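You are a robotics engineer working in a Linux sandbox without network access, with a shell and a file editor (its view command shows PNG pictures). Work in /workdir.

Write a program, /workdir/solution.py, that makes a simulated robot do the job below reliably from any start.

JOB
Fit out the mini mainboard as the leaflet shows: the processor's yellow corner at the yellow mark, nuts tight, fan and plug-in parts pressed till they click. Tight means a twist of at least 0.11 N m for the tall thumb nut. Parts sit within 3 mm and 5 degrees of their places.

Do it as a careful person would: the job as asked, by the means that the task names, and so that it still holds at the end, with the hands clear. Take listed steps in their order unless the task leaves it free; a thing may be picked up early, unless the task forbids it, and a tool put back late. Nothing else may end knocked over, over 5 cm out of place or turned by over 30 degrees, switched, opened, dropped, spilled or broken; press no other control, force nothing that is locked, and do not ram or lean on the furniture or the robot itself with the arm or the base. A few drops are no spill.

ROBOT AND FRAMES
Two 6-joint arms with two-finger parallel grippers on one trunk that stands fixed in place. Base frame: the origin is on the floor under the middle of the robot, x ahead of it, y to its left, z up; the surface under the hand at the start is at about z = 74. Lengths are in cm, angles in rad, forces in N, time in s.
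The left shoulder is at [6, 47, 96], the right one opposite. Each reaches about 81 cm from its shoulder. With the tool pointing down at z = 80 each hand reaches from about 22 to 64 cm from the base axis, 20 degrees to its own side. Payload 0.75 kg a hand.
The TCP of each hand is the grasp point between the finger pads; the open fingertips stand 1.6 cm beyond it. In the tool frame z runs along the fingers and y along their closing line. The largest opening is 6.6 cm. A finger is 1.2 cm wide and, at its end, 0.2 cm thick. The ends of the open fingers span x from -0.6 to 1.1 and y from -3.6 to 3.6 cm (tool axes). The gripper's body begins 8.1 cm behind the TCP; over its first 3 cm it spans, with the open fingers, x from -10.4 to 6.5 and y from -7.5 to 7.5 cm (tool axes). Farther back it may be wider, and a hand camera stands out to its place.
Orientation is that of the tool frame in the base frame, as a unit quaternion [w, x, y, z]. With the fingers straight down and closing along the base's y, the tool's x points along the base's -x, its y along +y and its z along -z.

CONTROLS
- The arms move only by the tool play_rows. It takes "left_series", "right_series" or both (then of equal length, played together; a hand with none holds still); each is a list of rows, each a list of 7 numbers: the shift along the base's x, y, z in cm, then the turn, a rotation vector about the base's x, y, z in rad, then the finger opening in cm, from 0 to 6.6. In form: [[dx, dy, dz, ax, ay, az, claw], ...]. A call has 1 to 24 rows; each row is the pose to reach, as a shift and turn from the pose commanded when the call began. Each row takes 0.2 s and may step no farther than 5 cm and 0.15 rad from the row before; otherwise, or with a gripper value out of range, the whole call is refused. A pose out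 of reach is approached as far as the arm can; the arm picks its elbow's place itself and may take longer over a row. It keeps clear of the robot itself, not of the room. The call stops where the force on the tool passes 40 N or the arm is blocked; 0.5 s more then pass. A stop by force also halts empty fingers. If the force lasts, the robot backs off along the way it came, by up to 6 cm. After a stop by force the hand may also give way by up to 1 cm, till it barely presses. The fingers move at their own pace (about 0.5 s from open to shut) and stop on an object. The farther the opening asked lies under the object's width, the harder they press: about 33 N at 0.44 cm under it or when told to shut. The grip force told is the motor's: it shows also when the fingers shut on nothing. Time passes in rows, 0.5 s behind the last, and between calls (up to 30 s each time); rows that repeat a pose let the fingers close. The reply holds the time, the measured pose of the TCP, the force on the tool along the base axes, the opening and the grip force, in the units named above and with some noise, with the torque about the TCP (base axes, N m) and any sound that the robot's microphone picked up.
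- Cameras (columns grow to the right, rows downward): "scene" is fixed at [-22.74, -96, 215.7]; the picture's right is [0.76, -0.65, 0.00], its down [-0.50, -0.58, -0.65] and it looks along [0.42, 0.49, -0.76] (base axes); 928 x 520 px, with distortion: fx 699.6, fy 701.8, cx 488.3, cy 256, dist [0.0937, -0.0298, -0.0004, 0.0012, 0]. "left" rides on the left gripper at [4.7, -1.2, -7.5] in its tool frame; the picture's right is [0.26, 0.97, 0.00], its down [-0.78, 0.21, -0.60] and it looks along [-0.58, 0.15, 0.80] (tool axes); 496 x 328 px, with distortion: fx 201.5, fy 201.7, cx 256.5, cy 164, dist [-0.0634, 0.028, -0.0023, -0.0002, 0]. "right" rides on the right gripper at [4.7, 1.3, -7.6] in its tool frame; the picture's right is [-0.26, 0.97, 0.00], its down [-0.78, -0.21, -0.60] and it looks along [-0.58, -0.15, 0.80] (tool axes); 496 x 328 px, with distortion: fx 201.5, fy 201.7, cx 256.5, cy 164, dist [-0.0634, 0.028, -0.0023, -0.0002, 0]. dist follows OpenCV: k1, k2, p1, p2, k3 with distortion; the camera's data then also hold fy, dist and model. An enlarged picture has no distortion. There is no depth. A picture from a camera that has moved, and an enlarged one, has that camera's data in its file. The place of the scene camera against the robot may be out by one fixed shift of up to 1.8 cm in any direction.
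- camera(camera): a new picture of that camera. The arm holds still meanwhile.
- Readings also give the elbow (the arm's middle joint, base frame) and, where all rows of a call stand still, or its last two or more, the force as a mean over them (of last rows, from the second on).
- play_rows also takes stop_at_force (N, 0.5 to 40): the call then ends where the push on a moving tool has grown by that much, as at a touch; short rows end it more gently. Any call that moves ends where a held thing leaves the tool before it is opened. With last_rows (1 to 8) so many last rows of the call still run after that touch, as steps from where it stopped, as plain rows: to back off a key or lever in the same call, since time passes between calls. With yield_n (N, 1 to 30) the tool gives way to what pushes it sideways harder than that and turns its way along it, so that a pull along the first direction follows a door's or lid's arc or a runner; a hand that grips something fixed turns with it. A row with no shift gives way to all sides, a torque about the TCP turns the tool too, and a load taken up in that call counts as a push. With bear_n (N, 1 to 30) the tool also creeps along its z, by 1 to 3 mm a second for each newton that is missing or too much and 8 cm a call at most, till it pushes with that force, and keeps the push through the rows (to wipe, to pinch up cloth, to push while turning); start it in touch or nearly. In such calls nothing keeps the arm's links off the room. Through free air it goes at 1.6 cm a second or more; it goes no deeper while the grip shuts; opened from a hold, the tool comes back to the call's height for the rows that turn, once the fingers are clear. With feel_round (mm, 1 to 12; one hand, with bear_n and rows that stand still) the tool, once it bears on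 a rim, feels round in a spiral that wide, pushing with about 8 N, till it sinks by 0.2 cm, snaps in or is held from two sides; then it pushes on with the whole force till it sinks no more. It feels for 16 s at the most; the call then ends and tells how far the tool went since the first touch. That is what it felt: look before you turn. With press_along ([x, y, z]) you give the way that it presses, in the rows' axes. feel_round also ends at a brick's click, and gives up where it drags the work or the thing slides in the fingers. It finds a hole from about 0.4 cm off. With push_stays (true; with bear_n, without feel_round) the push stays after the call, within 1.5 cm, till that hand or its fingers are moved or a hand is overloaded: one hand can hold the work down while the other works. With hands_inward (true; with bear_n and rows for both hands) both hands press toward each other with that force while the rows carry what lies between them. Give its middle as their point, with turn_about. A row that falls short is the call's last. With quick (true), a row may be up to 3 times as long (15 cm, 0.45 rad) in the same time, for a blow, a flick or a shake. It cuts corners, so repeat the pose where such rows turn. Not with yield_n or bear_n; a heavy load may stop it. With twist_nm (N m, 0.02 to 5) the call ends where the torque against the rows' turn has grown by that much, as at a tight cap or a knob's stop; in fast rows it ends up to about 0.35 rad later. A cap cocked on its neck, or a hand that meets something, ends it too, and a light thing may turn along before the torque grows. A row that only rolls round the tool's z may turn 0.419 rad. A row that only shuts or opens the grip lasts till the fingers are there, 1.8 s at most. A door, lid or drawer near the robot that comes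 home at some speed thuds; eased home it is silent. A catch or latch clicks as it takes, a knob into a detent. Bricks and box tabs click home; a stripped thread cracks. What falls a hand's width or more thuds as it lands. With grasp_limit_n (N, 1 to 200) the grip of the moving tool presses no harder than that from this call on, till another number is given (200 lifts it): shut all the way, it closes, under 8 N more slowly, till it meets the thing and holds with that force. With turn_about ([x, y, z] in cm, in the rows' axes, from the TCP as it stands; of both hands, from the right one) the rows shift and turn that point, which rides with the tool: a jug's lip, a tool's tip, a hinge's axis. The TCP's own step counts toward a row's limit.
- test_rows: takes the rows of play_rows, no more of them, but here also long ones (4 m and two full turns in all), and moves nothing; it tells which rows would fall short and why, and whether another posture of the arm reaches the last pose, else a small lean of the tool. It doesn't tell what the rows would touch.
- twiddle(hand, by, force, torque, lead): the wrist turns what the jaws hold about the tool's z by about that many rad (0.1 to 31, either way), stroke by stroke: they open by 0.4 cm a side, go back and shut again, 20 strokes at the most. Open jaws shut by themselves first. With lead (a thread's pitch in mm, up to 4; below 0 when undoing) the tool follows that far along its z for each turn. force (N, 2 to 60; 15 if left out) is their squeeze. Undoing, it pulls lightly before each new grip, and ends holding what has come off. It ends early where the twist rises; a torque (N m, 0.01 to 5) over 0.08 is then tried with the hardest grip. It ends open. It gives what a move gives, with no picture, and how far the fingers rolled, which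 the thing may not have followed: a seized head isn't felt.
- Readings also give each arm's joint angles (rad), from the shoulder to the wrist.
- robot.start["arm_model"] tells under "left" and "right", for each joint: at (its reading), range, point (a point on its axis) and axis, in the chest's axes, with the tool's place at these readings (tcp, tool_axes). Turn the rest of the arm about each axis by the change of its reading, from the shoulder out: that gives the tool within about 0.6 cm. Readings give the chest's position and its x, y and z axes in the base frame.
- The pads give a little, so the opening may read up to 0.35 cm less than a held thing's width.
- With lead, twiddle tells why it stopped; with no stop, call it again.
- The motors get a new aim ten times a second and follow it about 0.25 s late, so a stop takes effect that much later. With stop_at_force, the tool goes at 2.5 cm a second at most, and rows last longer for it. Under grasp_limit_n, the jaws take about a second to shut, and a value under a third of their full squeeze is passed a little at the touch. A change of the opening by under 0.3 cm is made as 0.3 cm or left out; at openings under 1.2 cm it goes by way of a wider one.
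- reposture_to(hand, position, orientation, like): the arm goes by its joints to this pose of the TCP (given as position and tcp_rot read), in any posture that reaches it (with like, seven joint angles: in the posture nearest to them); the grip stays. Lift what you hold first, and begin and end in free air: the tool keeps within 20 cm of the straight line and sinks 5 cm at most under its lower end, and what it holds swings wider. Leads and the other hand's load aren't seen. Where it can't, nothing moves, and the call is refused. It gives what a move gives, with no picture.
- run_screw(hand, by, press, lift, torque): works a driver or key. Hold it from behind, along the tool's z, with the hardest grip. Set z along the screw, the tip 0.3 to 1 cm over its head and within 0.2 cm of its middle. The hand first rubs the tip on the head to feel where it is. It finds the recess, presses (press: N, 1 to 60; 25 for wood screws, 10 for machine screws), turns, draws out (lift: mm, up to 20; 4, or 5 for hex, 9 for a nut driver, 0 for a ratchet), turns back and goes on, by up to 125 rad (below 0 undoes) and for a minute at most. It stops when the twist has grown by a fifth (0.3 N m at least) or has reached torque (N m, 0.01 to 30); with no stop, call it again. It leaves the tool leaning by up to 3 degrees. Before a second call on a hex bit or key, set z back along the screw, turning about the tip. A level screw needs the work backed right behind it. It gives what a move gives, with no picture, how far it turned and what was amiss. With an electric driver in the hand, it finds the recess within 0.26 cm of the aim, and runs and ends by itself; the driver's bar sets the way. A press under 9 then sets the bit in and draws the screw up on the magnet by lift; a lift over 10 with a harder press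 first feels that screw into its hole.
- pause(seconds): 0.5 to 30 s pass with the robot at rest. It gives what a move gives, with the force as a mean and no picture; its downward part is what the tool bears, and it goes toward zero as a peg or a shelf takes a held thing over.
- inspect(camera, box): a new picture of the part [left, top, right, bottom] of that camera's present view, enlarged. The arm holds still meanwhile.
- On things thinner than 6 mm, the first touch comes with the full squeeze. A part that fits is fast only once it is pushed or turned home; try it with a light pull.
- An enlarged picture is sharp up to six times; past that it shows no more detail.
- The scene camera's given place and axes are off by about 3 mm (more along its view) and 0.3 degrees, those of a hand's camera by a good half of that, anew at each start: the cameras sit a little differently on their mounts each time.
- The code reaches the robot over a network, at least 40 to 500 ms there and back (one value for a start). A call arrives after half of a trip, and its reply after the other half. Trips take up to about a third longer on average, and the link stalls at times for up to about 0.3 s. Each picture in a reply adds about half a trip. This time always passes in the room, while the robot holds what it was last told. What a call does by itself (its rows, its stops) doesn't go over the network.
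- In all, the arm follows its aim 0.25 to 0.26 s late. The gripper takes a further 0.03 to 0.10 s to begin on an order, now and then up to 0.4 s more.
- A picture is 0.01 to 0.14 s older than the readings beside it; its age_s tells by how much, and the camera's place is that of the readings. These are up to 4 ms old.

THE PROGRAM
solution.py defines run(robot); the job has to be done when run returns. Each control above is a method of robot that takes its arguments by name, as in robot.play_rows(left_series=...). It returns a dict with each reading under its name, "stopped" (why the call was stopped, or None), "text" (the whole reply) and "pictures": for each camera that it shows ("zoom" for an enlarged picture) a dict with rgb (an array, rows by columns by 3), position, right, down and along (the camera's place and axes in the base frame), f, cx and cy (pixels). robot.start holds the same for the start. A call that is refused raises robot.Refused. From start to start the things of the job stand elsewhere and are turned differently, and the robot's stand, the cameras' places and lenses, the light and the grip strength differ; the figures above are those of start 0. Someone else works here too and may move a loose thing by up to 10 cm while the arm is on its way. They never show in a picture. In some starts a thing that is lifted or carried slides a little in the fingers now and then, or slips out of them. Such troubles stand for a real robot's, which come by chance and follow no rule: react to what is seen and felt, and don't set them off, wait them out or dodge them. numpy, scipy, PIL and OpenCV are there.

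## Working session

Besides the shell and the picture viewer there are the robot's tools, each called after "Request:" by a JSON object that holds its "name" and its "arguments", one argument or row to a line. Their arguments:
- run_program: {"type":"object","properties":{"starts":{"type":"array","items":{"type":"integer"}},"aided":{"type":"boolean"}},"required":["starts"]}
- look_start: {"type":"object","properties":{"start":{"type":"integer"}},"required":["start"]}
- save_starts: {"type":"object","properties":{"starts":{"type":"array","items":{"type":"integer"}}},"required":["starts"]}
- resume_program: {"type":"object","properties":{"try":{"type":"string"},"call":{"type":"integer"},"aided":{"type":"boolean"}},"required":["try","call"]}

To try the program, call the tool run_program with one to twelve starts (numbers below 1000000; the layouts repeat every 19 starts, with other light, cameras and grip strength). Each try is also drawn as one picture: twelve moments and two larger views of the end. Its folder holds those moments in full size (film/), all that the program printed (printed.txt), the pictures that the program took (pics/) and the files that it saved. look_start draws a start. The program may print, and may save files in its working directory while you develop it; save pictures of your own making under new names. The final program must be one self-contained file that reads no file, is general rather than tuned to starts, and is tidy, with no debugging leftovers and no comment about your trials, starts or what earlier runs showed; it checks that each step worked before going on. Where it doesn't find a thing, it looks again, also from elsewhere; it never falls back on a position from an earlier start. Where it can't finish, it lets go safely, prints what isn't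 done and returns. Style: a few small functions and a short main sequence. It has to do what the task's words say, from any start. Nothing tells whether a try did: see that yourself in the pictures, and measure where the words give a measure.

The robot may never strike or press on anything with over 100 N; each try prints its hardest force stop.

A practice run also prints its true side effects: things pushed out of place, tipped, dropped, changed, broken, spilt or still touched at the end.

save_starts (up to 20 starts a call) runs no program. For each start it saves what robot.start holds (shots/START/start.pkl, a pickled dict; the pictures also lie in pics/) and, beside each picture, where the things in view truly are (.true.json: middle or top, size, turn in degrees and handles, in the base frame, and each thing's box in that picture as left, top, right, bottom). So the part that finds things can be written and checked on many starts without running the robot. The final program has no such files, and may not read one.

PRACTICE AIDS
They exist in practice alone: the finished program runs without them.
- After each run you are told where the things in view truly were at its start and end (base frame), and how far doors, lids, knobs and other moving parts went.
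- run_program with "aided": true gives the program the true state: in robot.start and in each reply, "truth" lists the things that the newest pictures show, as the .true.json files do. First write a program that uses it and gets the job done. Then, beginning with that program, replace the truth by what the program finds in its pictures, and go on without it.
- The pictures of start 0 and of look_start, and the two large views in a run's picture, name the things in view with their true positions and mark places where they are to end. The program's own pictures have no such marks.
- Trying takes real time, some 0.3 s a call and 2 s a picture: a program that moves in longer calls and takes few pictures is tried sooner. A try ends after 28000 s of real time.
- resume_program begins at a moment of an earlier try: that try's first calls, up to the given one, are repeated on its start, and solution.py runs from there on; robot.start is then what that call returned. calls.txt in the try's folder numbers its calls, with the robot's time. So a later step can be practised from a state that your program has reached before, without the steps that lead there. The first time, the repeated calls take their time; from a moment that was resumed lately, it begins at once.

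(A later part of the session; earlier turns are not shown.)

Request:
{"name": "run_program", "arguments": {
  "starts": [59,60,62,63,64,65,66,67,69,71,72,77],
  "aided": true
}}

```text
start 59: the program ran to its end; ended at 3377 s after 2464 calls; force stops 0; side effects: none; picture: runs/050_start59/film.png
truly, at the start (base frame, cm): green mainboard middle [52.6, 6.0, 76.0], turned -93.0 degrees; processor middle [43.0, 26.4, 75.7], turned -65.0 degrees; low cooler middle [53.2, 22.2, 75.5], turned -86.0 degrees; orange spacer middle [44.6, 32.3, 74.6], turned 66.0 degrees; orange spacer middle [66.5, 36.1, 74.6], turned 152.0 degrees; orange spacer middle [42.9, 41.9, 74.6], turned 2.0 degrees; orange spacer middle [40.1, 5.7, 74.6], turned -154.0 degrees; tall thumb nut middle [59.2, -7.9, 75.3], turned 165.0 degrees; tall thumb nut middle [61.2, -12.1, 76.4], turned -90.0 degrees; tall thumb nut middle [55.4, -16.9, 75.0], turned 53.0 degrees; tall thumb nut middle [56.9, -32.7, 75.0], turned 44.0 degrees; red memory module middle [47.7, -6.9, 76.2], turned -90.0 degrees; red memory module middle [47.7, -11.1, 76.2], turned -90.0 degrees; small fan middle [52.0, 34.0, 74.6], turned 107.0 degrees; blue drive middle [46.3, -23.6, 74.6], turned -2.0 degrees; gold heat sink middle [43.8, 19.8, 74.8], turned 152.0 degrees
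truly, at the end (base frame, cm): green mainboard middle [51.1, 6.8, 76.0], turned -86.0 degrees; processor middle [52.1, 9.1, 75.8], turned -86.0 degrees; low cooler middle [52.1, 9.0, 77.7], turned -86.0 degrees; orange spacer middle [48.1, 12.6, 76.0], turned 39.0 degrees; orange spacer middle [48.6, 5.1, 76.0], turned 155.0 degrees; orange spacer middle [56.1, 5.6, 76.0], turned -165.0 degrees; tall thumb nut middle [48.6, 5.1, 78.4], turned -154.0 degrees; tall thumb nut middle [55.6, 13.1, 78.4], turned -128.0 degrees; tall thumb nut middle [48.1, 12.6, 78.4], turned 88.0 degrees; tall thumb nut middle [56.1, 5.6, 78.4], turned 130.0 degrees; red memory module middle [47.8, -8.9, 75.1], turned 88.0 degrees; red memory module middle [51.2, -0.2, 76.5], turned -176.0 degrees; small fan middle [52.1, 9.0, 79.5], turned 94.0 degrees; blue drive middle [46.3, -23.6, 74.6], turned -2.0 degrees; gold heat sink middle [47.0, 25.0, 75.2], turned 98.0 degrees; purple radio module middle [51.8, 14.1, 76.3], turned -87.0 degrees
Trying again, because the processor doesn't sit on its seat
Trying again, because the heat sink wasn't seen in the fingers
Trying again, because the heat sink wasn't seen in the fingers
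Trying again, because the heat sink wasn't seen in the fingers
Trying again, because the heat sink wasn't seen in the fingers
Trying again, because the heat sink wasn't seen in the fingers
Trying again, because the heat sink wasn't seen in the fingers
Trying again, because the heat sink wasn't seen in the fingers
Trying again, because the heat sink wasn't seen in the fingers
Trying again, because the heat sink wasn't seen in the fingers
Trying again, because the heat sink wasn't seen in the fingers
Trying again, because the heat sink wasn't seen in the fingers
Trying again, because the heat sink wasn't seen in the fingers
Trying again, because the heat sink wasn't seen in the fingers
Trying again, because the drive didn't go in
Trying again, because the drive didn't go in
Trying again, because the drive didn't go in
Trying again, because the left arm was stopped: stopped in row 9 (left hand): the held thing left the tool; the commanded pose is now the measured one
Trying again, because the radio didn't go in
Trying again, because the radio didn't go in
Trying again, because the radio didn't go in
Trying again, because the radio didn't go in
Trying again, because the memory doesn't sit on its seat
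Trying again, because the memory isn't where it was seen
Trying again, because the right arm was stopped: stopped in row 1 (right hand): the held thing left the tool; the commanded pose is now the measured one
Trying again, because no way was found to take the memory
Trying again, because the memory isn't where it was seen
Trying again, because the memory wasn't gripped as planned
Trying again, because no way was found to take the memory
Trying again, because no way was found to take the memory
The board is fitted out.
gave up ['heat sink', 'drive', 'radio', 'memory', 'memory'] calls 2464 min 68

start 60: the program ran to its end; ended at 3241 s after 2670 calls; force stops 0; side effects: none; picture: runs/050_start60/film.png
truly, at the start (base frame, cm): green mainboard middle [37.5, -0.7, 76.0], turned -84.0 degrees; processor middle [31.1, 18.0, 75.7], turned -71.0 degrees; low cooler middle [41.1, 16.9, 75.5], turned -9.0 degrees; orange spacer middle [24.9, 1.3, 74.6], turned -104.0 degrees; orange spacer middle [24.1, 10.8, 74.6], turned -150.0 degrees; orange spacer middle [31.9, 24.6, 74.6], turned -136.0 degrees; orange spacer middle [29.9, 28.7, 74.6], turned -167.0 degrees; tall thumb nut middle [43.4, -16.9, 75.0], turned -93.0 degrees; tall thumb nut middle [46.2, -22.1, 76.4], turned -90.0 degrees; tall thumb nut middle [52.0, -28.8, 75.0], turned 164.0 degrees; tall thumb nut middle [57.8, -34.0, 75.0], turned 10.0 degrees; red memory module middle [32.8, -16.2, 76.2], turned -86.0 degrees; red memory module middle [33.0, -20.3, 76.2], turned -86.0 degrees; small fan middle [41.8, 27.0, 74.6], turned -61.0 degrees; blue drive middle [28.2, -37.5, 74.6], turned -7.0 degrees; gold heat sink middle [53.8, -38.9, 74.8], turned -92.0 degrees
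truly, at the end (base frame, cm): green mainboard middle [36.5, -1.3, 76.0], turned -89.0 degrees; processor middle [37.7, 0.9, 75.8], turned -89.0 degrees; low cooler middle [37.6, 1.0, 77.7], turned -89.0 degrees; orange spacer middle [41.3, 4.7, 76.0], turned -102.0 degrees; orange spacer middle [33.9, -2.9, 76.0], turned -173.0 degrees; orange spacer middle [41.4, -2.8, 76.0], turned 163.0 degrees; orange spacer middle [33.8, 4.5, 76.0], turned 133.0 degrees; tall thumb nut middle [43.4, -16.9, 75.0], turned -93.0 degrees; tall thumb nut middle [41.4, -2.8, 78.4], turned -117.0 degrees; tall thumb nut middle [25.9, -9.9, 75.0], turned -160.0 degrees; tall thumb nut middle [24.2, -12.7, 75.0], turned 58.0 degrees; red memory module middle [32.9, -16.1, 76.2], turned -87.0 degrees; red memory module middle [33.8, -22.0, 74.9], turned 94.0 degrees; small fan middle [37.6, 1.0, 79.5], turned -89.0 degrees; blue drive middle [27.6, -36.3, 74.6], turned -2.0 degrees; gold heat sink middle [30.3, -4.0, 76.4], turned -89.0 degrees
 seen in the fingers
Trying again, because the drive wasn't seen in the fingers
Trying again, because the drive wasn't seen in the fingers
Trying again, because the drive wasn't seen in the fingers
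Trying again, because the drive wasn't seen in the fingers
Trying again, because the drive wasn't seen in the fingers
Trying again, because the drive wasn't seen in the fingers
Trying again, because the drive wasn't seen in the fingers
Trying again, because the drive wasn't seen in the fingers
Trying again, because the right arm was stopped: stopped in row 8 (right hand): the held thing left the tool; the commanded pose is now the measured one
Trying again, because the fingers didn't get down to the spacer
Trying again, because the fingers didn't get down to the spacer
Trying again, because the nut isn't where it was seen
solution.py:646: RuntimeWarning: divide by zero encountered in divide
  view.rgb /= np.median(view.rgb[::3, ::3].reshape(-1, 3)[bare], 0)
solution.py:646: RuntimeWarning: invalid value encountered in divide
  view.rgb /= np.median(view.rgb[::3, ::3].reshape(-1, 3)[bare], 0)
solution.py:648: RuntimeWarning: invalid value encountered in subtract
  ripple = cv2.GaussianBlur(light, (0, 0), .7) - cv2.GaussianBlur(light, (0, 0), 2)
solution.py:250: RuntimeWarning: invalid value encountered in subtract
  return (light / 0.55) ** 2 + (((d - light[..., None]) / 0.35) ** 2).sum(-1)
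Trying again, because the nut isn't where it was seen
Trying again, because the nut isn't where it was seen
Trying again, because the nut isn't where it was seen
Trying again, because the nut isn't where it was seen
Trying again, because the nut isn't where it was seen
Trying again, because the nut isn't where it was seen
Trying again, because the nut isn't where it was seen
Trying again, because the nut isn't where it was seen
Trying again, because the nut isn't where it was seen
Trying again, because the nut isn't where it was seen
Trying again, because the nut isn't where it was seen
Trying again, because the memory didn't go in
Trying again, because the memory didn't go in
Trying again, because the memory didn't go in
Trying again, because the memory didn't go in
Trying again, because the board isn't where it was
Trying again, because the board isn't where it was
Trying again, because the board isn't where it was
Trying again, because the board isn't where it was
The board is fitted out.
gave up ['drive', 'radio', 'nut', 'nut', 'nut', 'memory', 'memory'] calls 2670 min 76

start 62: the program ran to its end; ended at 2866 s after 2163 calls; force stops 0; side effects: none; picture: runs/050_start62/film.png
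truly, at the start (base frame, cm): green mainboard middle [48.6, -1.4, 76.0], turned -90.0 degrees; processor middle [35.6, 12.4, 75.7], turned -78.0 degrees; low cooler middle [51.6, 15.7, 75.5], turned -86.0 degrees; orange spacer middle [43.4, 18.7, 74.6], turned -144.0 degrees; orange spacer middle [47.7, 29.0, 74.6], turned -48.0 degrees; orange spacer middle [36.9, 23.3, 74.6], turned 134.0 degrees; orange spacer middle [56.8, 32.1, 74.6], turned 65.0 degrees; tall thumb nut middle [56.2, -17.3, 76.4], turned -90.0 degrees; tall thumb nut middle [52.2, -21.2, 75.0], turned 25.0 degrees; tall thumb nut middle [51.6, -26.6, 74.9], turned 146.0 degrees; tall thumb nut middle [52.5, -32.1, 75.0], turned 122.0 degrees; red memory module middle [41.6, -19.4, 76.2], turned -79.0 degrees; red memory module middle [42.4, -23.6, 76.2], turned -79.0 degrees; small fan middle [48.2, 35.8, 74.6], turned 42.0 degrees; blue drive middle [38.9, -39.3, 74.6], turned -115.0 degrees; gold heat sink middle [65.3, -30.6, 74.8], turned 19.0 degrees
truly, at the end (base frame, cm): green mainboard middle [46.9, -1.6, 76.0], turned -83.0 degrees; processor middle [47.9, 0.7, 75.8], turned -83.0 degrees; low cooler middle [47.8, 0.6, 77.7], turned -83.0 degrees; orange spacer middle [44.6, -3.5, 76.0], turned -137.0 degrees; orange spacer middle [43.7, 4.0, 76.0], turned 140.0 degrees; orange spacer middle [52.0, -2.6, 76.0], turned 62.0 degrees; tall thumb nut middle [52.0, -2.6, 78.4], turned -161.0 degrees; tall thumb nut middle [43.7, 4.0, 78.4], turned 179.0 degrees; tall thumb nut middle [44.5, -3.5, 78.4], turned 139.0 degrees; tall thumb nut middle [51.1, 4.8, 78.4], turned 123.0 degrees; red memory module middle [41.6, -17.8, 74.5], turned 103.0 degrees; red memory module middle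 [49.0, -11.4, 74.8], turned 96.0 degrees; small fan middle [47.8, 0.6, 79.5], turned 6.0 degrees; blue drive middle [40.3, 1.2, 76.1], turned 97.0 degrees; gold heat sink middle [41.0, -4.9, 76.4], turned 97.0 degrees; purple radio module middle [47.3, 5.7, 76.2], turned -83.0 degrees
Trying again, because the spacer wasn't gripped as planned
Trying again, because the nut wasn't gripped
Trying again, because the nut wasn't gripped
Trying again, because the nut wasn't gripped
Trying again, because the left arm was stopped: stopped in row 8 (left hand): the held thing left the tool; the commanded pose is now the measured one
Trying again, because the memory wasn't seen in the fingers
Trying again, because the memory doesn't sit on its seat
Trying again, because the board isn't where it was
Trying again, because the board isn't where it was
Trying again, because the memory wasn't seen in the fingers
Trying again, because no way was found to take the memory
Trying again, because no way was found to take the memory
Trying again, because no way was found to take the memory
Trying again, because no way was found to take the memory
The board is fitted out.
gave up ['memory', 'memory'] calls 2163 min 59

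start 63: the program ran to its end; ended at 3052 s after 2067 calls; force stops 0; side effects: none; picture: runs/050_start63/film.png
truly, at the start (base frame, cm): green mainboard middle [42.4, 6.1, 76.0], turned -94.0 degrees; processor middle [30.5, 26.1, 75.7], turned -111.0 degrees; low cooler middle [43.1, 27.9, 75.5], turned -80.0 degrees; orange spacer middle [31.9, 33.1, 74.6], turned -101.0 degrees; orange spacer middle [29.3, 16.6, 74.6], turned 94.0 degrees; orange spacer middle [33.5, 36.7, 74.6], turned 11.0 degrees; tall thumb nut middle [47.5, -7.8, 75.0], turned -124.0 degrees; tall thumb nut middle [46.1, -14.7, 75.0], turned 95.0 degrees; tall thumb nut middle [45.4, -23.0, 75.0], turned 167.0 degrees; tall thumb nut middle [40.1, -34.4, 75.0], turned -163.0 degrees; red memory module middle [37.7, -6.9, 76.2], turned -90.0 degrees; red memory module middle [37.7, -11.1, 76.2], turned -90.0 degrees; small fan middle [32.4, 42.1, 74.6], turned 11.0 degrees; blue drive middle [35.5, -24.6, 74.6], turned -107.0 degrees; gold heat sink middle [30.6, -17.4, 74.8], turned 171.0 degrees; purple radio module middle [51.0, -28.0, 74.7], turned 55.0 degrees
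truly, at the end (base frame, cm): green mainboard middle [41.8, 6.7, 76.0], turned -89.0 degrees; processor middle [43.0, 8.9, 75.8], turned -90.0 degrees; low cooler middle [43.0, 9.0, 77.7], turned -90.0 degrees; orange spacer middle [39.2, 12.7, 76.0], turned -100.0 degrees; orange spacer middle [46.7, 12.7, 76.0], turned 8.0 degrees; orange spacer middle [46.7, 5.2, 76.0], turned 95.0 degrees; orange spacer middle [39.2, 5.2, 76.0], turned 19.0 degrees; tall thumb nut middle [28.3, -20.7, 75.0], turned -151.0 degrees; tall thumb nut middle [46.7, 12.7, 78.4], turned -171.0 degrees; tall thumb nut middle [39.2, 12.7, 78.4], turned 98.0 degrees; tall thumb nut middle [46.8, 5.2, 78.4], turned 153.0 degrees; red memory module middle [42.8, -1.6, 75.9], turned 91.0 degrees; red memory module middle [42.5, -3.8, 74.5], turned -89.0 degrees; small fan middle [43.0, 9.0, 79.5], turned -90.0 degrees; blue drive middle [35.6, 10.3, 76.1], turned 90.0 degrees; gold heat sink middle [30.7, -17.3, 74.8], turned 171.0 degrees
Trying again, because the heat sink wasn't seen in the fingers
Trying again, because the heat sink wasn't seen in the fingers
Trying again, because the heat sink wasn't seen in the fingers
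Trying again, because the heat sink wasn't seen in the fingers
Trying again, because the radio didn't go in
Trying again, because the radio didn't go in
Trying again, because the radio didn't go in
Trying again, because the radio didn't go in
Trying again, because the radio wasn't seen in the fingers
Trying again, because the radio wasn't seen in the fingers
Trying again, because the nut isn't where it was seen
Trying again, because the fingers didn't get down to the nut
Trying again, because the fingers didn't get down to the nut
Trying again, because the fingers didn't get down to the nut
Trying again, because the fingers didn't get down to the nut
Trying again, because the memory doesn't sit on its seat
Trying again, because no way was found to take the memory
Trying again, because the board isn't where it was
Trying again, because the board isn't where it was
Trying again, because no way was found to take the memory
Trying again, because no way was found to take the memory
Trying again, because no way was found to take the memory
Trying again, because no way was found to take the memory
The board is fitted out.
gave up ['heat sink', 'radio', 'nut', 'memory', 'memory'] calls 2067 min 58

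start 64: the program ran to its end; ended at 38 s after 24 calls; force stops 0; side effects: none; picture: runs/050_start64/film.png
truly, at the start (base frame, cm): green mainboard middle [34.7, 5.3, 76.0], turned 0.0 degrees; processor middle [33.5, 20.9, 75.7], turned -104.0 degrees; low cooler middle [44.1, 21.6, 75.5], turned -74.0 degrees; orange spacer middle [50.9, 11.7, 74.6], turned 175.0 degrees; orange spacer middle [28.1, 33.0, 74.6], turned 13.0 degrees; orange spacer middle [48.4, 40.4, 74.6], turned 50.0 degrees; orange spacer middle [36.5, 32.9, 74.6], turned 144.0 degrees; tall thumb nut middle [51.4, -1.6, 75.0], turned -172.0 degrees; tall thumb nut middle [47.4, -6.5, 75.0], turned -80.0 degrees; tall thumb nut middle [62.9, -19.3, 75.0], turned -134.0 degrees; tall thumb nut middle [68.7, -19.3, 75.0], turned 82.0 degrees; red memory module middle [36.0, -9.4, 76.2], turned -85.0 degrees; red memory module middle [36.4, -13.6, 76.2], turned -85.0 degrees; small fan middle [49.9, 48.1, 74.6], turned -72.0 degrees; blue drive middle [65.1, -29.6, 74.6], turned -37.0 degrees; gold heat sink middle [52.2, -29.8, 74.8], turned 160.0 degrees
truly, at the end (base frame, cm): green mainboard middle [34.7, 5.3, 76.0], turned 0.0 degrees; processor middle [33.5, 20.9, 75.7], turned -104.0 degrees; low cooler middle [44.1, 21.6, 75.5], turned -74.0 degrees; orange spacer middle [50.9, 11.7, 74.6], turned 175.0 degrees; orange spacer middle [28.1, 33.0, 74.6], turned 13.0 degrees; orange spacer middle [48.4, 40.4, 74.6], turned 50.0 degrees; orange spacer middle [36.5, 32.9, 74.6], turned 144.0 degrees; tall thumb nut middle [51.4, -1.6, 75.0], turned -172.0 degrees; tall thumb nut middle [47.4, -6.5, 75.0], turned -80.0 degrees; tall thumb nut middle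 [62.9, -19.3, 75.0], turned -134.0 degrees; tall thumb nut middle [68.7, -19.3, 75.0], turned 82.0 degrees; red memory module middle [36.0, -9.4, 76.2], turned -85.0 degrees; red memory module middle [36.4, -13.6, 76.2], turned -85.0 degrees; small fan middle [49.9, 48.1, 74.6], turned -72.0 degrees; blue drive middle [65.1, -29.6, 74.6], turned -37.0 degrees; gold heat sink middle [52.2, -29.8, 74.8], turned 160.0 degrees
Trying again, because the board wasn't found
             ~~~~~^^^^^^^^^^^^^^^^^^
  File "solution.py", line 34, in apply
    return points @ T[:3, :3].T + T[:3, 3]
                    ~^^^^^^^^
TypeError: 'NoneType' object is not subscriptable

gave up [] calls 24 min 1

start 65: the program ran to its end; ended at 2825 s after 1943 calls; force stops 0; side effects: pc memory0 is still touched; picture: runs/050_start65/film.png
truly, at the start (base frame, cm): green mainboard middle [46.0, 1.0, 76.0], turned -90.0 degrees; processor middle [36.3, 15.3, 75.7], turned -80.0 degrees; low cooler middle [39.1, 39.2, 75.5], turned 22.0 degrees; orange spacer middle [33.4, 1.2, 74.6], turned -109.0 degrees; orange spacer middle [52.7, 15.9, 74.6], turned 119.0 degrees; orange spacer middle [49.3, 16.3, 74.6], turned -116.0 degrees; orange spacer middle [64.3, 32.6, 74.6], turned -122.0 degrees; tall thumb nut middle [52.5, -16.3, 75.0], turned -114.0 degrees; tall thumb nut middle [55.0, -26.8, 75.8], turned -20.0 degrees; tall thumb nut middle [41.4, -23.5, 75.0], turned 141.0 degrees; tall thumb nut middle [63.1, -36.1, 75.0], turned -178.0 degrees; red memory module middle [42.7, -11.9, 76.2], turned -90.0 degrees; red memory module middle [42.7, -16.1, 76.2], turned -90.0 degrees; small fan middle [39.6, 24.9, 74.6], turned 80.0 degrees; blue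 drive middle [69.6, -25.2, 74.6], turned -123.0 degrees; gold heat sink middle [36.2, -20.8, 74.8], turned 23.0 degrees
truly, at the end (base frame, cm): green mainboard middle [44.7, 1.0, 76.0], turned -91.0 degrees; processor middle [46.0, 3.2, 75.8], turned -91.0 degrees; low cooler middle [39.1, 39.2, 75.5], turned 22.0 degrees; orange spacer middle [49.7, -0.6, 76.0], turned -51.0 degrees; orange spacer middle [42.2, -0.5, 76.0], turned 85.0 degrees; orange spacer middle [49.8, 6.9, 76.0], turned -161.0 degrees; orange spacer middle [64.3, 32.6, 74.6], turned -122.0 degrees; tall thumb nut middle [52.5, -16.3, 75.0], turned -114.0 degrees; tall thumb nut middle [55.0, -26.8, 75.8], turned -20.0 degrees; tall thumb nut middle [41.4, -23.5, 75.0], turned 141.0 degrees; tall thumb nut middle [63.1, -36.1, 75.0], turned -178.0 degrees; red memory module middle [45.7, -6.8, 78.7], turned -90.0 degrees; red memory module middle [46.0, -8.8, 74.9], turned 89.0 degrees; small fan middle [39.6, 24.9, 74.6], turned 80.0 degrees; blue drive middle [38.6, 4.7, 76.1], turned -91.0 degrees; gold heat sink middle [38.5, -1.5, 76.4], turned 89.0 degrees
Trying again, because the radio didn't go in
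Trying again, because the radio didn't go in
Trying again, because the spacer wasn't seen in the fingers
Trying again, because the spacer wasn't seen in the fingers
Trying again, because the spacer wasn't seen in the fingers
Trying again, because the spacer wasn't seen in the fingers
Trying again, because the spacer wasn't seen in the fingers
Trying again, because the spacer wasn't seen in the fingers
Trying again, because the spacer wasn't seen in the fingers
Trying again, because the spacer wasn't seen in the fingers
Trying again, because the spacer wasn't seen in the fingers
Trying again, because the spacer wasn't seen in the fingers
Trying again, because the spacer wasn't seen in the fingers
Trying again, because the spacer wasn't seen in the fingers
Trying again, because the memory didn't go in
Trying again, because the memory didn't go in
Trying again, because the memory doesn't sit on its seat
Trying again, because the memory didn't go in
Trying again, because the memory doesn't sit on its seat
Trying again, because the memory didn't go in
Trying again, because the memory wasn't seen in the fingers
Trying again, because the memory wasn't seen in the fingers
Trying again, because the memory wasn't seen in the fingers
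Trying again, because the memory wasn't seen in the fingers
Trying again, because the memory wasn't seen in the fingers
Trying again, because the memory wasn't seen in the fingers
Trying again, because the memory wasn't seen in the fingers
Trying again, because the memory wasn't seen in the fingers
Trying again, because the memory wasn't seen in the fingers
Trying again, because the memory wasn't seen in the fingers
Trying again, because the memory wasn't seen in the fingers
Trying again, because the memory wasn't seen in the fingers
Trying again, because the memory wasn't seen in the fingers
Trying again, because the memory wasn't seen in the fingers
Trying again, because the memory wasn't seen in the fingers
Trying again, because the memory wasn't seen in the fingers
Trying again, because the memory wasn't seen in the fingers
Trying again, because the memory wasn't seen in the fingers
The board is fitted out.
gave up ['spacer', 'memory', 'memory'] calls 1943 min 59

start 66: the program ran to its end; ended at 3075 s after 2404 calls; force stops 0; side effects: none; picture: runs/050_start66/film.png
truly, at the start (base frame, cm): green mainboard middle [47.7, 3.3, 76.0], turned -91.0 degrees; processor middle [36.4, 17.0, 75.7], turned -91.0 degrees; low cooler middle [47.5, 21.5, 75.5], turned -93.0 degrees; orange spacer middle [33.7, 27.1, 74.6], turned -10.0 degrees; orange spacer middle [43.8, 30.2, 74.6], turned 173.0 degrees; orange spacer middle [37.5, 41.1, 74.6], turned 44.0 degrees; orange spacer middle [57.4, 16.0, 74.6], turned -144.0 degrees; tall thumb nut middle [50.1, -11.0, 75.0], turned -54.0 degrees; tall thumb nut middle [56.6, -19.7, 76.4], turned -93.0 degrees; tall thumb nut middle [53.5, -23.8, 75.2], turned 152.0 degrees; tall thumb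 nut middle [64.5, -28.9, 75.0], turned 133.0 degrees; red memory module middle [39.3, -15.1, 76.2], turned -92.0 degrees; red memory module middle [39.2, -19.3, 76.2], turned -92.0 degrees; small fan middle [53.7, 32.8, 74.6], turned -49.0 degrees; blue drive middle [43.3, -30.1, 74.6], turned -107.0 degrees; gold heat sink middle [34.1, 3.1, 74.8], turned 43.0 degrees
truly, at the end (base frame, cm): green mainboard middle [46.7, 4.0, 76.0], turned -87.0 degrees; processor middle [47.8, 6.2, 75.8], turned -87.0 degrees; low cooler middle [47.7, 6.3, 77.7], turned -87.0 degrees; orange spacer middle [51.7, 2.7, 76.0], turned -7.0 degrees; orange spacer middle [43.9, 9.8, 76.0], turned 177.0 degrees; orange spacer middle [51.3, 10.2, 76.0], turned 1.0 degrees; orange spacer middle [44.3, 2.3, 76.0], turned -143.0 degrees; tall thumb nut middle [43.9, 9.8, 78.4], turned 14.0 degrees; tall thumb nut middle [51.3, 10.2, 78.4], turned 6.0 degrees; tall thumb nut middle [51.7, 2.7, 78.4], turned -171.0 degrees; tall thumb nut middle [44.3, 2.3, 78.4], turned -150.0 degrees; red memory module middle [48.3, -6.3, 74.7], turned 94.0 degrees; red memory module middle [39.4, -19.1, 76.2], turned -93.0 degrees; small fan middle [47.7, 6.3, 79.5], turned -87.0 degrees; blue drive middle [40.3, 7.3, 76.1], turned -87.0 degrees; gold heat sink middle [40.7, 1.1, 76.4], turned 93.0 degrees
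Trying again, because the processor didn't go in
Trying again, because the heat sink isn't where it was seen
Trying again, because the heat sink isn't where it was seen
Trying again, because the heat sink wasn't seen in the fingers
Trying again, because the radio didn't go in
Trying again, because the radio didn't go in
Trying again, because the radio didn't go in
Trying again, because the nut wasn't gripped as planned
Trying again, because the nut isn't where it was seen
Trying again, because the memory doesn't sit on its seat
Trying again, because the board isn't where it was
Trying again, because the board isn't where it was
Trying again, because the board isn't where it was
Trying again, because the board isn't where it was
Trying again, because the board isn't where it was
Trying again, because the board isn't where it was
Trying again, because the board isn't where it was
The board is fitted out.
gave up ['memory', 'memory'] calls 2404 min 63

start 67: the program ran to its end; ended at 1954 s after 1330 calls; force stops 0; side effects: none; picture: runs/050_start67/film.png
truly, at the start (base frame, cm): green mainboard middle [35.3, -11.1, 76.0], turned -94.0 degrees; processor middle [28.3, 3.4, 75.7], turned -86.0 degrees; low cooler middle [39.0, 7.1, 75.5], turned -88.0 degrees; orange spacer middle [35.7, 25.6, 74.6], turned 31.0 degrees; orange spacer middle [22.5, -12.3, 74.6], turned -71.0 degrees; orange spacer middle [47.7, -0.9, 74.6], turned -2.0 degrees; orange spacer middle [39.0, 19.3, 74.6], turned 49.0 degrees; tall thumb nut middle [44.9, -23.2, 74.9], turned 101.0 degrees; tall thumb nut middle [43.2, -30.4, 75.2], turned -150.0 degrees; tall thumb nut middle [47.2, -38.4, 75.8], turned 178.0 degrees; tall thumb nut middle [43.8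, -46.1, 75.0], turned -27.0 degrees; red memory module middle [33.6, -27.0, 76.2], turned -91.0 degrees; red memory module middle [33.5, -31.2, 76.2], turned -91.0 degrees; small fan middle [27.2, 23.5, 74.6], turned 82.0 degrees; blue drive middle [26.0, -45.5, 74.6], turned 11.0 degrees; gold heat sink middle [37.9, -49.8, 74.8], turned 39.0 degrees
truly, at the end (base frame, cm): green mainboard middle [35.1, -12.2, 76.0], turned -93.0 degrees; processor middle [36.4, -10.0, 75.8], turned -94.0 degrees; low cooler middle [39.0, 7.1, 75.5], turned -88.0 degrees; orange spacer middle [32.9, -6.1, 76.0], turned -32.0 degrees; orange spacer middle [32.5, -13.5, 76.0], turned -76.0 degrees; orange spacer middle [47.7, -0.9, 74.6], turned -2.0 degrees; orange spacer middle [40.4, -6.5, 76.0], turned -16.0 degrees; tall thumb nut middle [44.9, -23.2, 74.9], turned 101.0 degrees; tall thumb nut middle [43.2, -30.4, 75.2], turned -151.0 degrees; tall thumb nut middle [47.2, -38.4, 75.8], turned 178.0 degrees; tall thumb nut middle [43.8, -46.1, 75.0], turned -27.0 degrees; red memory module middle [33.8, -27.0, 76.2], turned -91.0 degrees; red memory module middle [33.7, -33.0, 74.8], turned 88.0 degrees; small fan middle [27.2, 23.5, 74.6], turned 82.0 degrees; blue drive middle [29.1, -8.2, 76.1], turned 87.0 degrees; purple radio module middle [38.8, -40.2, 74.7], turned -100.0 degrees
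Trying again, because the radio didn't go in
Trying again, because the radio didn't go in
Trying again, because the radio didn't go in
Trying again, because the radio didn't go in
Trying again, because the fingers didn't get down to the spacer
Trying again, because the fingers didn't get down to the spacer
Trying again, because the fingers didn't get down to the spacer
Trying again, because the fingers didn't get down to the spacer
Trying again, because the fingers didn't get down to the spacer
Trying again, because the fingers didn't get down to the spacer
Trying again, because the fingers didn't get down to the spacer
Trying again, because the fingers didn't get down to the spacer
Trying again, because the fingers didn't get down to the spacer
Trying again, because the fingers didn't get down to the spacer
Trying again, because the memory wasn't seen in the fingers
Trying again, because the memory wasn't seen in the fingers
Trying again, because the memory wasn't seen in the fingers
Trying again, because the memory wasn't seen in the fingers
Trying again, because the memory wasn't seen in the fingers
Trying again, because the memory wasn't seen in the fingers
Trying again, because the memory wasn't seen in the fingers
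Trying again, because the memory wasn't seen in the fingers
The board is fitted out.
gave up ['radio', 'spacer', 'memory', 'memory'] calls 1330 min 34

start 69: the program ran to its end; ended at 3167 s after 2323 calls; force stops 0; side effects: none; picture: runs/050_start69/film.png
truly, at the start (base frame, cm): green mainboard middle [44.7, -11.4, 76.0], turned -89.0 degrees; processor middle [42.3, 4.2, 75.7], turned -67.0 degrees; low cooler middle [60.7, 20.1, 75.5], turned -145.0 degrees; orange spacer middle [48.9, 6.6, 74.6], turned 31.0 degrees; orange spacer middle [46.7, 29.6, 74.6], turned 133.0 degrees; orange spacer middle [43.5, 19.2, 74.6], turned -32.0 degrees; orange spacer middle [50.7, 19.1, 74.6], turned 108.0 degrees; tall thumb nut middle [54.9, -27.8, 75.8], turned 36.0 degrees; tall thumb nut middle [56.2, -32.1, 76.4], turned -90.0 degrees; tall thumb nut middle [48.6, -35.1, 75.0], turned 161.0 degrees; tall thumb nut middle [42.8, -44.8, 75.0], turned -77.0 degrees; red memory module middle [43.2, -27.9, 76.2], turned -93.0 degrees; red memory module middle [43.0, -32.1, 76.2], turned -93.0 degrees; small fan middle [44.3, 12.5, 74.6], turned -127.0 degrees; blue drive middle [66.3, -41.6, 74.6], turned -10.0 degrees; gold heat sink middle [42.4, -37.8, 74.8], turned 135.0 degrees
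truly, at the end (base frame, cm): green mainboard middle [43.6, -12.7, 76.0], turned -91.0 degrees; processor middle [44.9, -10.5, 75.8], turned -91.0 degrees; low cooler middle [44.8, -10.4, 77.7], turned 89.0 degrees; orange spacer middle [48.6, -6.9, 76.0], turned 45.0 degrees; orange spacer middle [48.5, -14.4, 76.0], turned 149.0 degrees; orange spacer middle [41.0, -14.2, 76.0], turned -4.0 degrees; orange spacer middle [41.2, -6.6, 76.0], turned 30.0 degrees; tall thumb nut middle [41.2, -6.7, 78.4], turned 99.0 degrees; tall thumb nut middle [48.5, -14.4, 78.4], turned -70.0 degrees; tall thumb nut middle [48.7, -6.9, 78.4], turned 154.0 degrees; tall thumb nut middle [41.0, -14.2, 78.4], turned 83.0 degrees; red memory module middle [43.3, -27.8, 76.2], turned -93.0 degrees; red memory module middle [43.0, -30.3, 75.1], turned 88.0 degrees; small fan middle [44.8, -10.4, 79.5], turned 178.0 degrees; blue drive middle [37.5, -8.9, 76.1], turned 89.0 degrees; gold heat sink middle [37.3, -15.1, 76.4], turned -91.0 degrees
Trying again, because the heat sink wasn't seen in the fingers
Trying again, because the heat sink wasn't seen in the fingers
Trying again, because the radio didn't go in
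Trying again, because the radio didn't go in
Trying again, because the spacer wasn't seen in the fingers
Trying again, because the spacer wasn't seen in the fingers
Trying again, because the cooler isn't where it was seen
Trying again, because the board isn't where it was
Trying again, because the board isn't where it was
Trying again, because the memory didn't go in
Trying again, because the memory didn't go in
Trying again, because the memory didn't go in
Trying again, because the board isn't where it was
Trying again, because the board isn't where it was
Trying again, because the board isn't where it was
Trying again, because the memory wasn't seen in the fingers
The board is fitted out.
gave up ['memory', 'memory'] calls 2323 min 73

start 71: the program ran to its end; ended at 2242 s after 1446 calls; force stops 0; side effects: none; picture: runs/050_start71/film.png
truly, at the start (base frame, cm): green mainboard middle [43.0, 0.5, 76.0], turned -94.0 degrees; processor middle [35.4, 16.7, 75.7], turned -56.0 degrees; low cooler middle [54.7, 27.9, 75.5], turned -172.0 degrees; orange spacer middle [41.7, 30.2, 74.6], turned -99.0 degrees; orange spacer middle [30.4, 32.4, 74.6], turned -32.0 degrees; orange spacer middle [39.4, 41.4, 74.6], turned 88.0 degrees; orange spacer middle [47.2, 35.9, 74.6], turned 62.0 degrees; tall thumb nut middle [43.6, -9.8, 74.9], turned 118.0 degrees; tall thumb nut middle [45.4, -22.7, 75.0], turned 46.0 degrees; tall thumb nut middle [50.4, -24.6, 76.4], turned -89.0 degrees; tall thumb nut middle [44.8, -30.4, 75.0], turned 109.0 degrees; red memory module middle [34.1, -16.9, 76.2], turned -74.0 degrees; red memory module middle [35.3, -21.0, 76.2], turned -74.0 degrees; small fan middle [44.3, 22.0, 74.6], turned 45.0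 degrees; blue drive middle [67.3, -28.6, 74.6], turned 83.0 degrees; gold heat sink middle [37.9, -33.4, 74.8], turned 105.0 degrees
truly, at the end (base frame, cm): green mainboard middle [42.1, 0.4, 76.0], turned -97.0 degrees; processor middle [43.6, 2.4, 75.8], turned -97.0 degrees; low cooler middle [54.7, 27.9, 75.5], turned -172.0 degrees; orange spacer middle [39.4, -0.8, 76.0], turned -107.0 degrees; orange spacer middle [40.4, 6.6, 76.0], turned -53.0 degrees; orange spacer middle [46.8, -1.8, 76.0], turned -161.0 degrees; orange spacer middle [47.2, 35.9, 74.6], turned 62.0 degrees; tall thumb nut middle [43.4, -10.6, 74.9], turned 99.0 degrees; tall thumb nut middle [45.4, -22.7, 75.0], turned 46.0 degrees; tall thumb nut middle [50.4, -24.6, 76.4], turned -89.0 degrees; tall thumb nut middle [44.8, -30.4, 75.0], turned 109.0 degrees; red memory module middle [34.3, -16.8, 76.2], turned -74.0 degrees; red memory module middle [41.6, -9.2, 76.0], turned -99.0 degrees; small fan middle [44.3, 22.0, 74.6], turned 45.0 degrees; blue drive middle [67.3, -28.6, 74.6], turned 83.0 degrees; gold heat sink middle [43.1, -13.9, 74.8], turned 45.0 degrees
in the fingers
Trying again, because the heat sink wasn't seen in the fingers
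Trying again, because the heat sink wasn't seen in the fingers
Trying again, because the heat sink wasn't seen in the fingers
Trying again, because the heat sink wasn't seen in the fingers
Trying again, because the heat sink wasn't seen in the fingers
Trying again, because the heat sink wasn't seen in the fingers
Trying again, because the heat sink wasn't seen in the fingers
Trying again, because the heat sink wasn't seen in the fingers
Trying again, because the heat sink wasn't seen in the fingers
Trying again, because the heat sink wasn't seen in the fingers
Trying again, because the heat sink wasn't seen in the fingers
Trying again, because the heat sink wasn't seen in the fingers
Trying again, because the heat sink wasn't seen in the fingers
Trying again, because the heat sink wasn't seen in the fingers
Trying again, because the heat sink wasn't seen in the fingers
Trying again, because the heat sink wasn't seen in the fingers
Trying again, because the heat sink wasn't seen in the fingers
Trying again, because the heat sink wasn't seen in the fingers
Trying again, because the heat sink wasn't seen in the fingers
Trying again, because the heat sink wasn't seen in the fingers
Trying again, because the heat sink wasn't seen in the fingers
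Trying again, because the heat sink wasn't seen in the fingers
Trying again, because the heat sink wasn't seen in the fingers
Trying again, because the memory didn't go in
Trying again, because the memory didn't go in
Trying again, because the memory doesn't sit on its seat
Trying again, because the memory wasn't seen in the fingers
Trying again, because the memory wasn't seen in the fingers
Trying again, because the memory wasn't seen in the fingers
Trying again, because the memory wasn't seen in the fingers
Trying again, because the memory wasn't seen in the fingers
Trying again, because the memory wasn't seen in the fingers
Trying again, because the memory wasn't seen in the fingers
Trying again, because the memory wasn't seen in the fingers
Trying again, because the memory wasn't seen in the fingers
Trying again, because the memory doesn't sit on its seat
Trying again, because the memory isn't where it was seen
Trying again, because the memory wasn't seen in the fingers
Trying again, because the memory wasn't seen in the fingers
The board is fitted out.
gave up ['heat sink', 'drive', 'radio', 'spacer', 'memory', 'memory'] calls 1446 min 45

start 72: the program ran to its end; ended at 3000 s after 2138 calls; force stops 0; side effects: pc memory0 is still touched; pc memory0 does not stay where it was left; picture: runs/050_start72/film.png
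truly, at the start (base frame, cm): green mainboard middle [53.4, 0.7, 76.0], turned -89.0 degrees; processor middle [39.7, 11.4, 75.7], turned -95.0 degrees; low cooler middle [52.8, 17.9, 75.5], turned -83.0 degrees; orange spacer middle [40.0, 5.6, 74.6], turned 129.0 degrees; orange spacer middle [54.2, 27.0, 74.6], turned -120.0 degrees; orange spacer middle [45.5, 38.4, 74.6], turned 166.0 degrees; orange spacer middle [43.9, 24.5, 74.6], turned -94.0 degrees; tall thumb nut middle [56.3, -11.0, 75.0], turned -32.0 degrees; tall thumb nut middle [60.3, -21.2, 76.4], turned -86.0 degrees; tall thumb nut middle [48.5, -36.7, 75.0], turned -106.0 degrees; tall thumb nut middle [60.3, -39.9, 75.0], turned -6.0 degrees; red memory module middle [50.3, -13.9, 76.2], turned -92.0 degrees; red memory module middle [50.1, -18.1, 76.2], turned -92.0 degrees; small fan middle [61.4, 29.6, 74.6], turned -65.0 degrees; blue drive middle [71.9, -33.3, 74.6], turned 68.0 degrees; gold heat sink middle [40.1, -8.5, 74.8], turned -119.0 degrees
truly, at the end (base frame, cm): green mainboard middle [50.7, -1.1, 76.0], turned -93.0 degrees; processor middle [51.9, 1.0, 75.8], turned -93.0 degrees; low cooler middle [51.9, 1.1, 77.7], turned -93.0 degrees; orange spacer middle [55.5, -2.9, 76.0], turned 109.0 degrees; orange spacer middle [55.8, 4.7, 76.0], turned -120.0 degrees; orange spacer middle [48.3, 5.0, 76.0], turned 163.0 degrees; orange spacer middle [48.0, -2.5, 76.0], turned -95.0 degrees; tall thumb nut middle [48.4, 5.0, 78.4], turned -41.0 degrees; tall thumb nut middle [55.5, -2.8, 78.6], turned 172.0 degrees; tall thumb nut middle [55.9, 4.7, 78.4], turned 169.0 degrees; tall thumb nut middle [48.0, -2.5, 78.4], turned -152.0 degrees; red memory module middle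 [51.0, -6.1, 78.6], turned -92.0 degrees; red memory module middle [49.9, -18.2, 76.2], turned -93.0 degrees; small fan middle [51.9, 1.1, 79.5], turned -93.0 degrees; blue drive middle [44.6, 2.8, 76.1], turned 88.0 degrees; gold heat sink middle [39.2, -8.4, 74.8], turned -107.0 degrees
Trying again, because the heat sink wasn't seen in the fingers
Trying again, because the heat sink wasn't seen in the fingers
Trying again, because the heat sink wasn't seen in the fingers
Trying again, because the heat sink wasn't seen in the fingers
Trying again, because the heat sink wasn't seen in the fingers
Trying again, because the drive has moved
Trying again, because the nut wasn't gripped
Trying again, because the board isn't where it was
Trying again, because the nut wasn't gripped
Trying again, because the board isn't where it was
Trying again, because the memory didn't go in
Trying again, because the memory didn't go in
Trying again, because the memory didn't go in
ne 1774, in _call_hook
    if _time.time() - D.t0 > MINUTES * 60: raise TimeoutError('dev budget')
                                           ^^^^^^^^^^^^^^^^^^^^^^^^^^^^^^^^
TimeoutError: dev budget

gave up ['heat sink', 'nut'] calls 2138 min 80

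start 77: the program ran to its end; ended at 3781 s after 2418 calls; force stops 0; side effects: pc memory1 is still touched; pc memory1 does not stay where it was left; picture: runs/050_start77/film.png
truly, at the start (base frame, cm): green mainboard middle [42.7, 7.2, 76.0], turned 1.0 degrees; processor middle [42.9, 22.3, 75.7], turned -107.0 degrees; low cooler middle [48.1, 32.6, 75.5], turned 84.0 degrees; orange spacer middle [30.2, 26.0, 74.6], turned 93.0 degrees; orange spacer middle [60.4, 39.0, 74.6], turned -14.0 degrees; orange spacer middle [30.0, 33.5, 74.6], turned -79.0 degrees; orange spacer middle [29.4, 21.7, 74.6], turned 93.0 degrees; tall thumb nut middle [46.4, -8.4, 75.0], turned 53.0 degrees; tall thumb nut middle [50.0, -16.4, 75.8], turned -71.0 degrees; tall thumb nut middle [57.6, -20.0, 75.0], turned 8.0 degrees; tall thumb nut middle [62.9, -26.3, 75.0], turned 103.0 degrees; red memory module middle [35.7, -5.9, 76.2], turned -101.0 degrees; red memory module middle [34.9, -10.0, 76.2], turned -101.0 degrees; small fan middle [36.1, 32.1, 74.6], turned -101.0 degrees; blue drive middle [42.3, -20.2, 74.6], turned -128.0 degrees; gold heat sink middle [32.9, -21.8, 74.8], turned -123.0 degrees
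truly, at the end (base frame, cm): green mainboard middle [42.3, 7.8, 76.0], turned 4.0 degrees; processor middle [40.1, 8.8, 75.8], turned 4.0 degrees; low cooler middle [40.0, 8.8, 77.7], turned 3.0 degrees; orange spacer middle [36.1, 12.3, 76.0], turned 82.0 degrees; orange spacer middle [44.0, 5.4, 76.0], turned -9.0 degrees; orange spacer middle [36.5, 4.9, 76.0], turned -106.0 degrees; orange spacer middle [43.6, 12.9, 76.0], turned 100.0 degrees; tall thumb nut middle [28.6, 0.7, 75.0], turned 90.0 degrees; tall thumb nut middle [36.5, 4.9, 78.4], turned -32.0 degrees; tall thumb nut middle [44.0, 5.4, 78.4], turned 174.0 degrees; tall thumb nut middle [62.9, -26.3, 75.0], turned 103.0 degrees; red memory module middle [36.4, -4.2, 74.8], turned 79.0 degrees; red memory module middle [49.3, 9.5, 78.4], turned -176.0 degrees; small fan middle [40.0, 8.8, 79.5], turned -177.0 degrees; blue drive middle [39.1, 1.4, 76.1], turned -177.0 degrees; gold heat sink middle [45.3, 1.8, 76.4], turned -177.0 degrees
Trying again, because the nut isn't where it was seen
Trying again, because the fingers didn't get down to the nut
Trying again, because the fingers didn't get down to the nut
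Trying again, because the fingers didn't get down to the nut
Trying again, because the left arm was stopped: stopped in row 7 (left hand): the held thing left the tool; the commanded pose is now the measured one
Trying again, because the fingers didn't get down to the nut
Trying again, because the fingers didn't get down to the nut
Trying again, because the fingers didn't get down to the nut
Trying again, because the fingers didn't get down to the nut
Trying again, because the fingers didn't get down to the nut
Trying again, because the fingers didn't get down to the nut
solution.py:646: RuntimeWarning: divide by zero encountered in divide
  view.rgb /= np.median(view.rgb[::3, ::3].reshape(-1, 3)[bare], 0)
solution.py:646: RuntimeWarning: invalid value encountered in divide
  view.rgb /= np.median(view.rgb[::3, ::3].reshape(-1, 3)[bare], 0)
solution.py:648: RuntimeWarning: invalid value encountered in subtract
  ripple = cv2.GaussianBlur(light, (0, 0), .7) - cv2.GaussianBlur(light, (0, 0), 2)
solution.py:250: RuntimeWarning: invalid value encountered in subtract
  return (light / 0.55) ** 2 + (((d - light[..., None]) / 0.35) ** 2).sum(-1)
Trying again, because the nut isn't where it was seen
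Trying again, because the memory didn't go in
Trying again, because the memory didn't go in
Trying again, because the memory wasn't seen in the fingers
Trying again, because the memory didn't go in
Trying again, because the memory isn't where it was seen
Trying again, because the memory didn't go in
ne 1774, in _call_hook
    if _time.time() - D.t0 > MINUTES * 60: raise TimeoutError('dev budget')
                                           ^^^^^^^^^^^^^^^^^^^^^^^^^^^^^^^^
TimeoutError: dev budget

gave up ['nut', 'nut', 'memory'] calls 2418 min 80
```

```bash
cd /workdir; head -14 tmp/top.txt
for s in 59 63 71 72; do echo == $s; grep -E "fit#.*heat sink" runs/050_start$s/log.txt | head -8 | sed -E 's/ +/ /g; s/, / /g' | cut -c1-120; done
```

```text
  PID USER      PR  NI    VIRT    RES    SHR S  %CPU  %MEM     TIME+ COMMAND
    1 root      10 -10   66024  13692   9900 S   5.0   0.3   1:04.11 process_a+
    2 root      20   0       0      0      0 S   0.0   0.0   0:00.00 kthreadd
    3 root      20   0       0      0      0 S   0.0   0.0   0:00.00 pool_work+
    4 root       0 -20       0      0      0 I   0.0   0.0   0:00.00 kworker/R+
    5 root       0 -20       0      0      0 I   0.0   0.0   0:00.00 kworker/R+

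  PID USER      PR  NI    VIRT    RES    SHR S  %CPU  %MEM     TIME+ COMMAND
 7944 agent     20   0  523484 132848  58288 R  93.9   3.3   0:04.41 python3.13
 7982 agent     20   0  386548  94380  50572 R  75.1   2.3   0:00.47 python3.13
    1 root      10 -10   82108  26148   9900 S   4.7   0.6   1:04.79 process_a+
    2 root      20   0       0      0      0 S   0.0   0.0   0:00.00 kthreadd
    3 root      20   0       0      0      0 S   0.0   0.0   0:00.00 pool_work+
== 59
[119 146s] fit#35 fit_loose heat sink [119] share 0.94 moved [-0.07 -0.08 -0.07] [-0.0 0.1 0.1]
[119 146s] fit#36 fit_loose heat sink [119] share 0.92 moved [-0.03 0.01 -0.01] [-0.0 0.1 0.0]
[230 284s] fit#104 review heat sink [230] share 0.79 moved [0.04 0.0 -0.08] [0.0 0.1 -0.3]
[231 284s] fit#105 fit_loose heat sink [230 231] share 0.74 moved [-0.02 0.01 0.08] [-0.0 0.2 -0.1]
[231 284s] fit#106 fit_loose heat sink [230 231] share 0.74 moved [-0.01 0.0 0.01] [-0.0 0.2 -0.0]
[231 284s] fit#107 fit_loose heat sink [230 231] share 0.22 moved [-0.01 -0.02 -0.01] [0.1 -0.0 0.5]
[231 284s] fit#108 fit_loose heat sink [230 231] share 0.21 moved [-0.03 0.02 -0.01] [0.0 -0.0 -0.1]
[235 290s] fit#109 fit_loose heat sink [231 235] share 0.57 moved [-0.01 -0.0 0.03] [-0.1 -0.1 0.0]
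== 63
[153 212s] fit#69 review heat sink [153] share 0.93 moved [-0.01 0.05 -0.07] [0.0 0.0 0.0]
[154 212s] fit#70 fit_loose heat sink [153 154] share 0.84 moved [-0.02 -0.01 0.09] [-0.0 0.2 0.1]
[154 212s] fit#71 fit_loose heat sink [153 154] share 0.84 moved [0.0 -0.0 0.01] [-0.0 0.2 0.0]
[154 212s] fit#72 fit_loose heat sink [153 154] share 0.34 moved [-0.0 -0.01 0.03] [0.2 0.0 0.0]
[154 212s] fit#73 fit_loose heat sink [153 154] share 0.33 moved [-0.01 0.01 -0.01] [0.1 0.0 -0.0]
[158 218s] fit#74 fit_loose heat sink [154 158] share 0.79 moved [0.05 -0.03 -0.15] [-0.0 0.4 0.0]
[158 218s] fit#75 fit_loose heat sink [154 158] share 0.75 moved [-0.02 0.02 -0.07] [-0.1 0.4 -0.1]
[177 242s] fit#81 fit_held heat sink [175 177] share 0.24 moved [-0.04 -0.25 0.28] [-0.2 -2.2 0.3]
== 71
[152 215s] fit#65 review heat sink [152] share 0.60 moved [0.13 0.13 -0.04] [0.0 -0.0 -0.2]
[153 215s] fit#66 fit_loose heat sink [152 153] share 0.65 moved [-0.02 -0.05 0.12] [0.0 -0.1 -0.2]
[153 215s] fit#67 fit_loose heat sink [152 153] share 0.64 moved [-0.0 0.01 0.03] [0.0 -0.1 -0.0]
[153 215s] fit#68 fit_loose heat sink [152 153] share 0.24 moved [-0.03 -0.05 0.06] [-0.1 -0.0 -0.4]
[153 215s] fit#69 fit_loose heat sink [152 153] share 0.24 moved [-0.0 -0.0 0.0] [-0.1 -0.0 -0.0]
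[157 221s] fit#70 fit_loose heat sink [153 157] share 0.51 moved [0.0 0.02 -0.08] [0.1 -0.1 -0.2]
[157 221s] fit#71 fit_loose heat sink [153 157] share 0.51 moved [0.0 -0.01 -0.03] [0.1 -0.1 -0.0]
[170 239s] fit#77 fit_held heat sink [168 170] share 0.20 moved [-0.0 -0.05 0.12] [-0.4 -0.4 -0.2]
== 72
[154 203s] fit#67 review heat sink [154] share 0.79 moved [0.14 0.04 -0.06] [-0.0 -0.1 0.6]
[155 203s] fit#68 fit_loose heat sink [154 155] share 0.80 moved [0.0 -0.02 0.05] [-0.0 -0.1 -0.0]
[155 203s] fit#69 fit_loose heat sink [154 155] share 0.81 moved [-0.0 -0.0 0.0] [-0.0 -0.1 0.0]
[155 203s] fit#70 fit_loose heat sink [154 155] share 0.25 moved [0.02 -0.0 -0.02] [-0.0 0.0 0.0]
[155 203s] fit#71 fit_loose heat sink [154 155] share 0.25 moved [-0.03 -0.02 -0.02] [0.1 0.0 0.1]
[159 209s] fit#72 fit_loose heat sink [155 159] share 0.64 moved [0.07 0.04 -0.13] [0.0 -0.6 0.0]
[159 209s] fit#73 fit_loose heat sink [155 159] share 0.65 moved [-0.02 -0.03 -0.08] [0.1 -0.4 0.0]
[178 230s] fit#79 fit_held heat sink [176 178] share 0.28 moved [0.0 0.01 0.12] [-0.2 0.1 -0.1]
```

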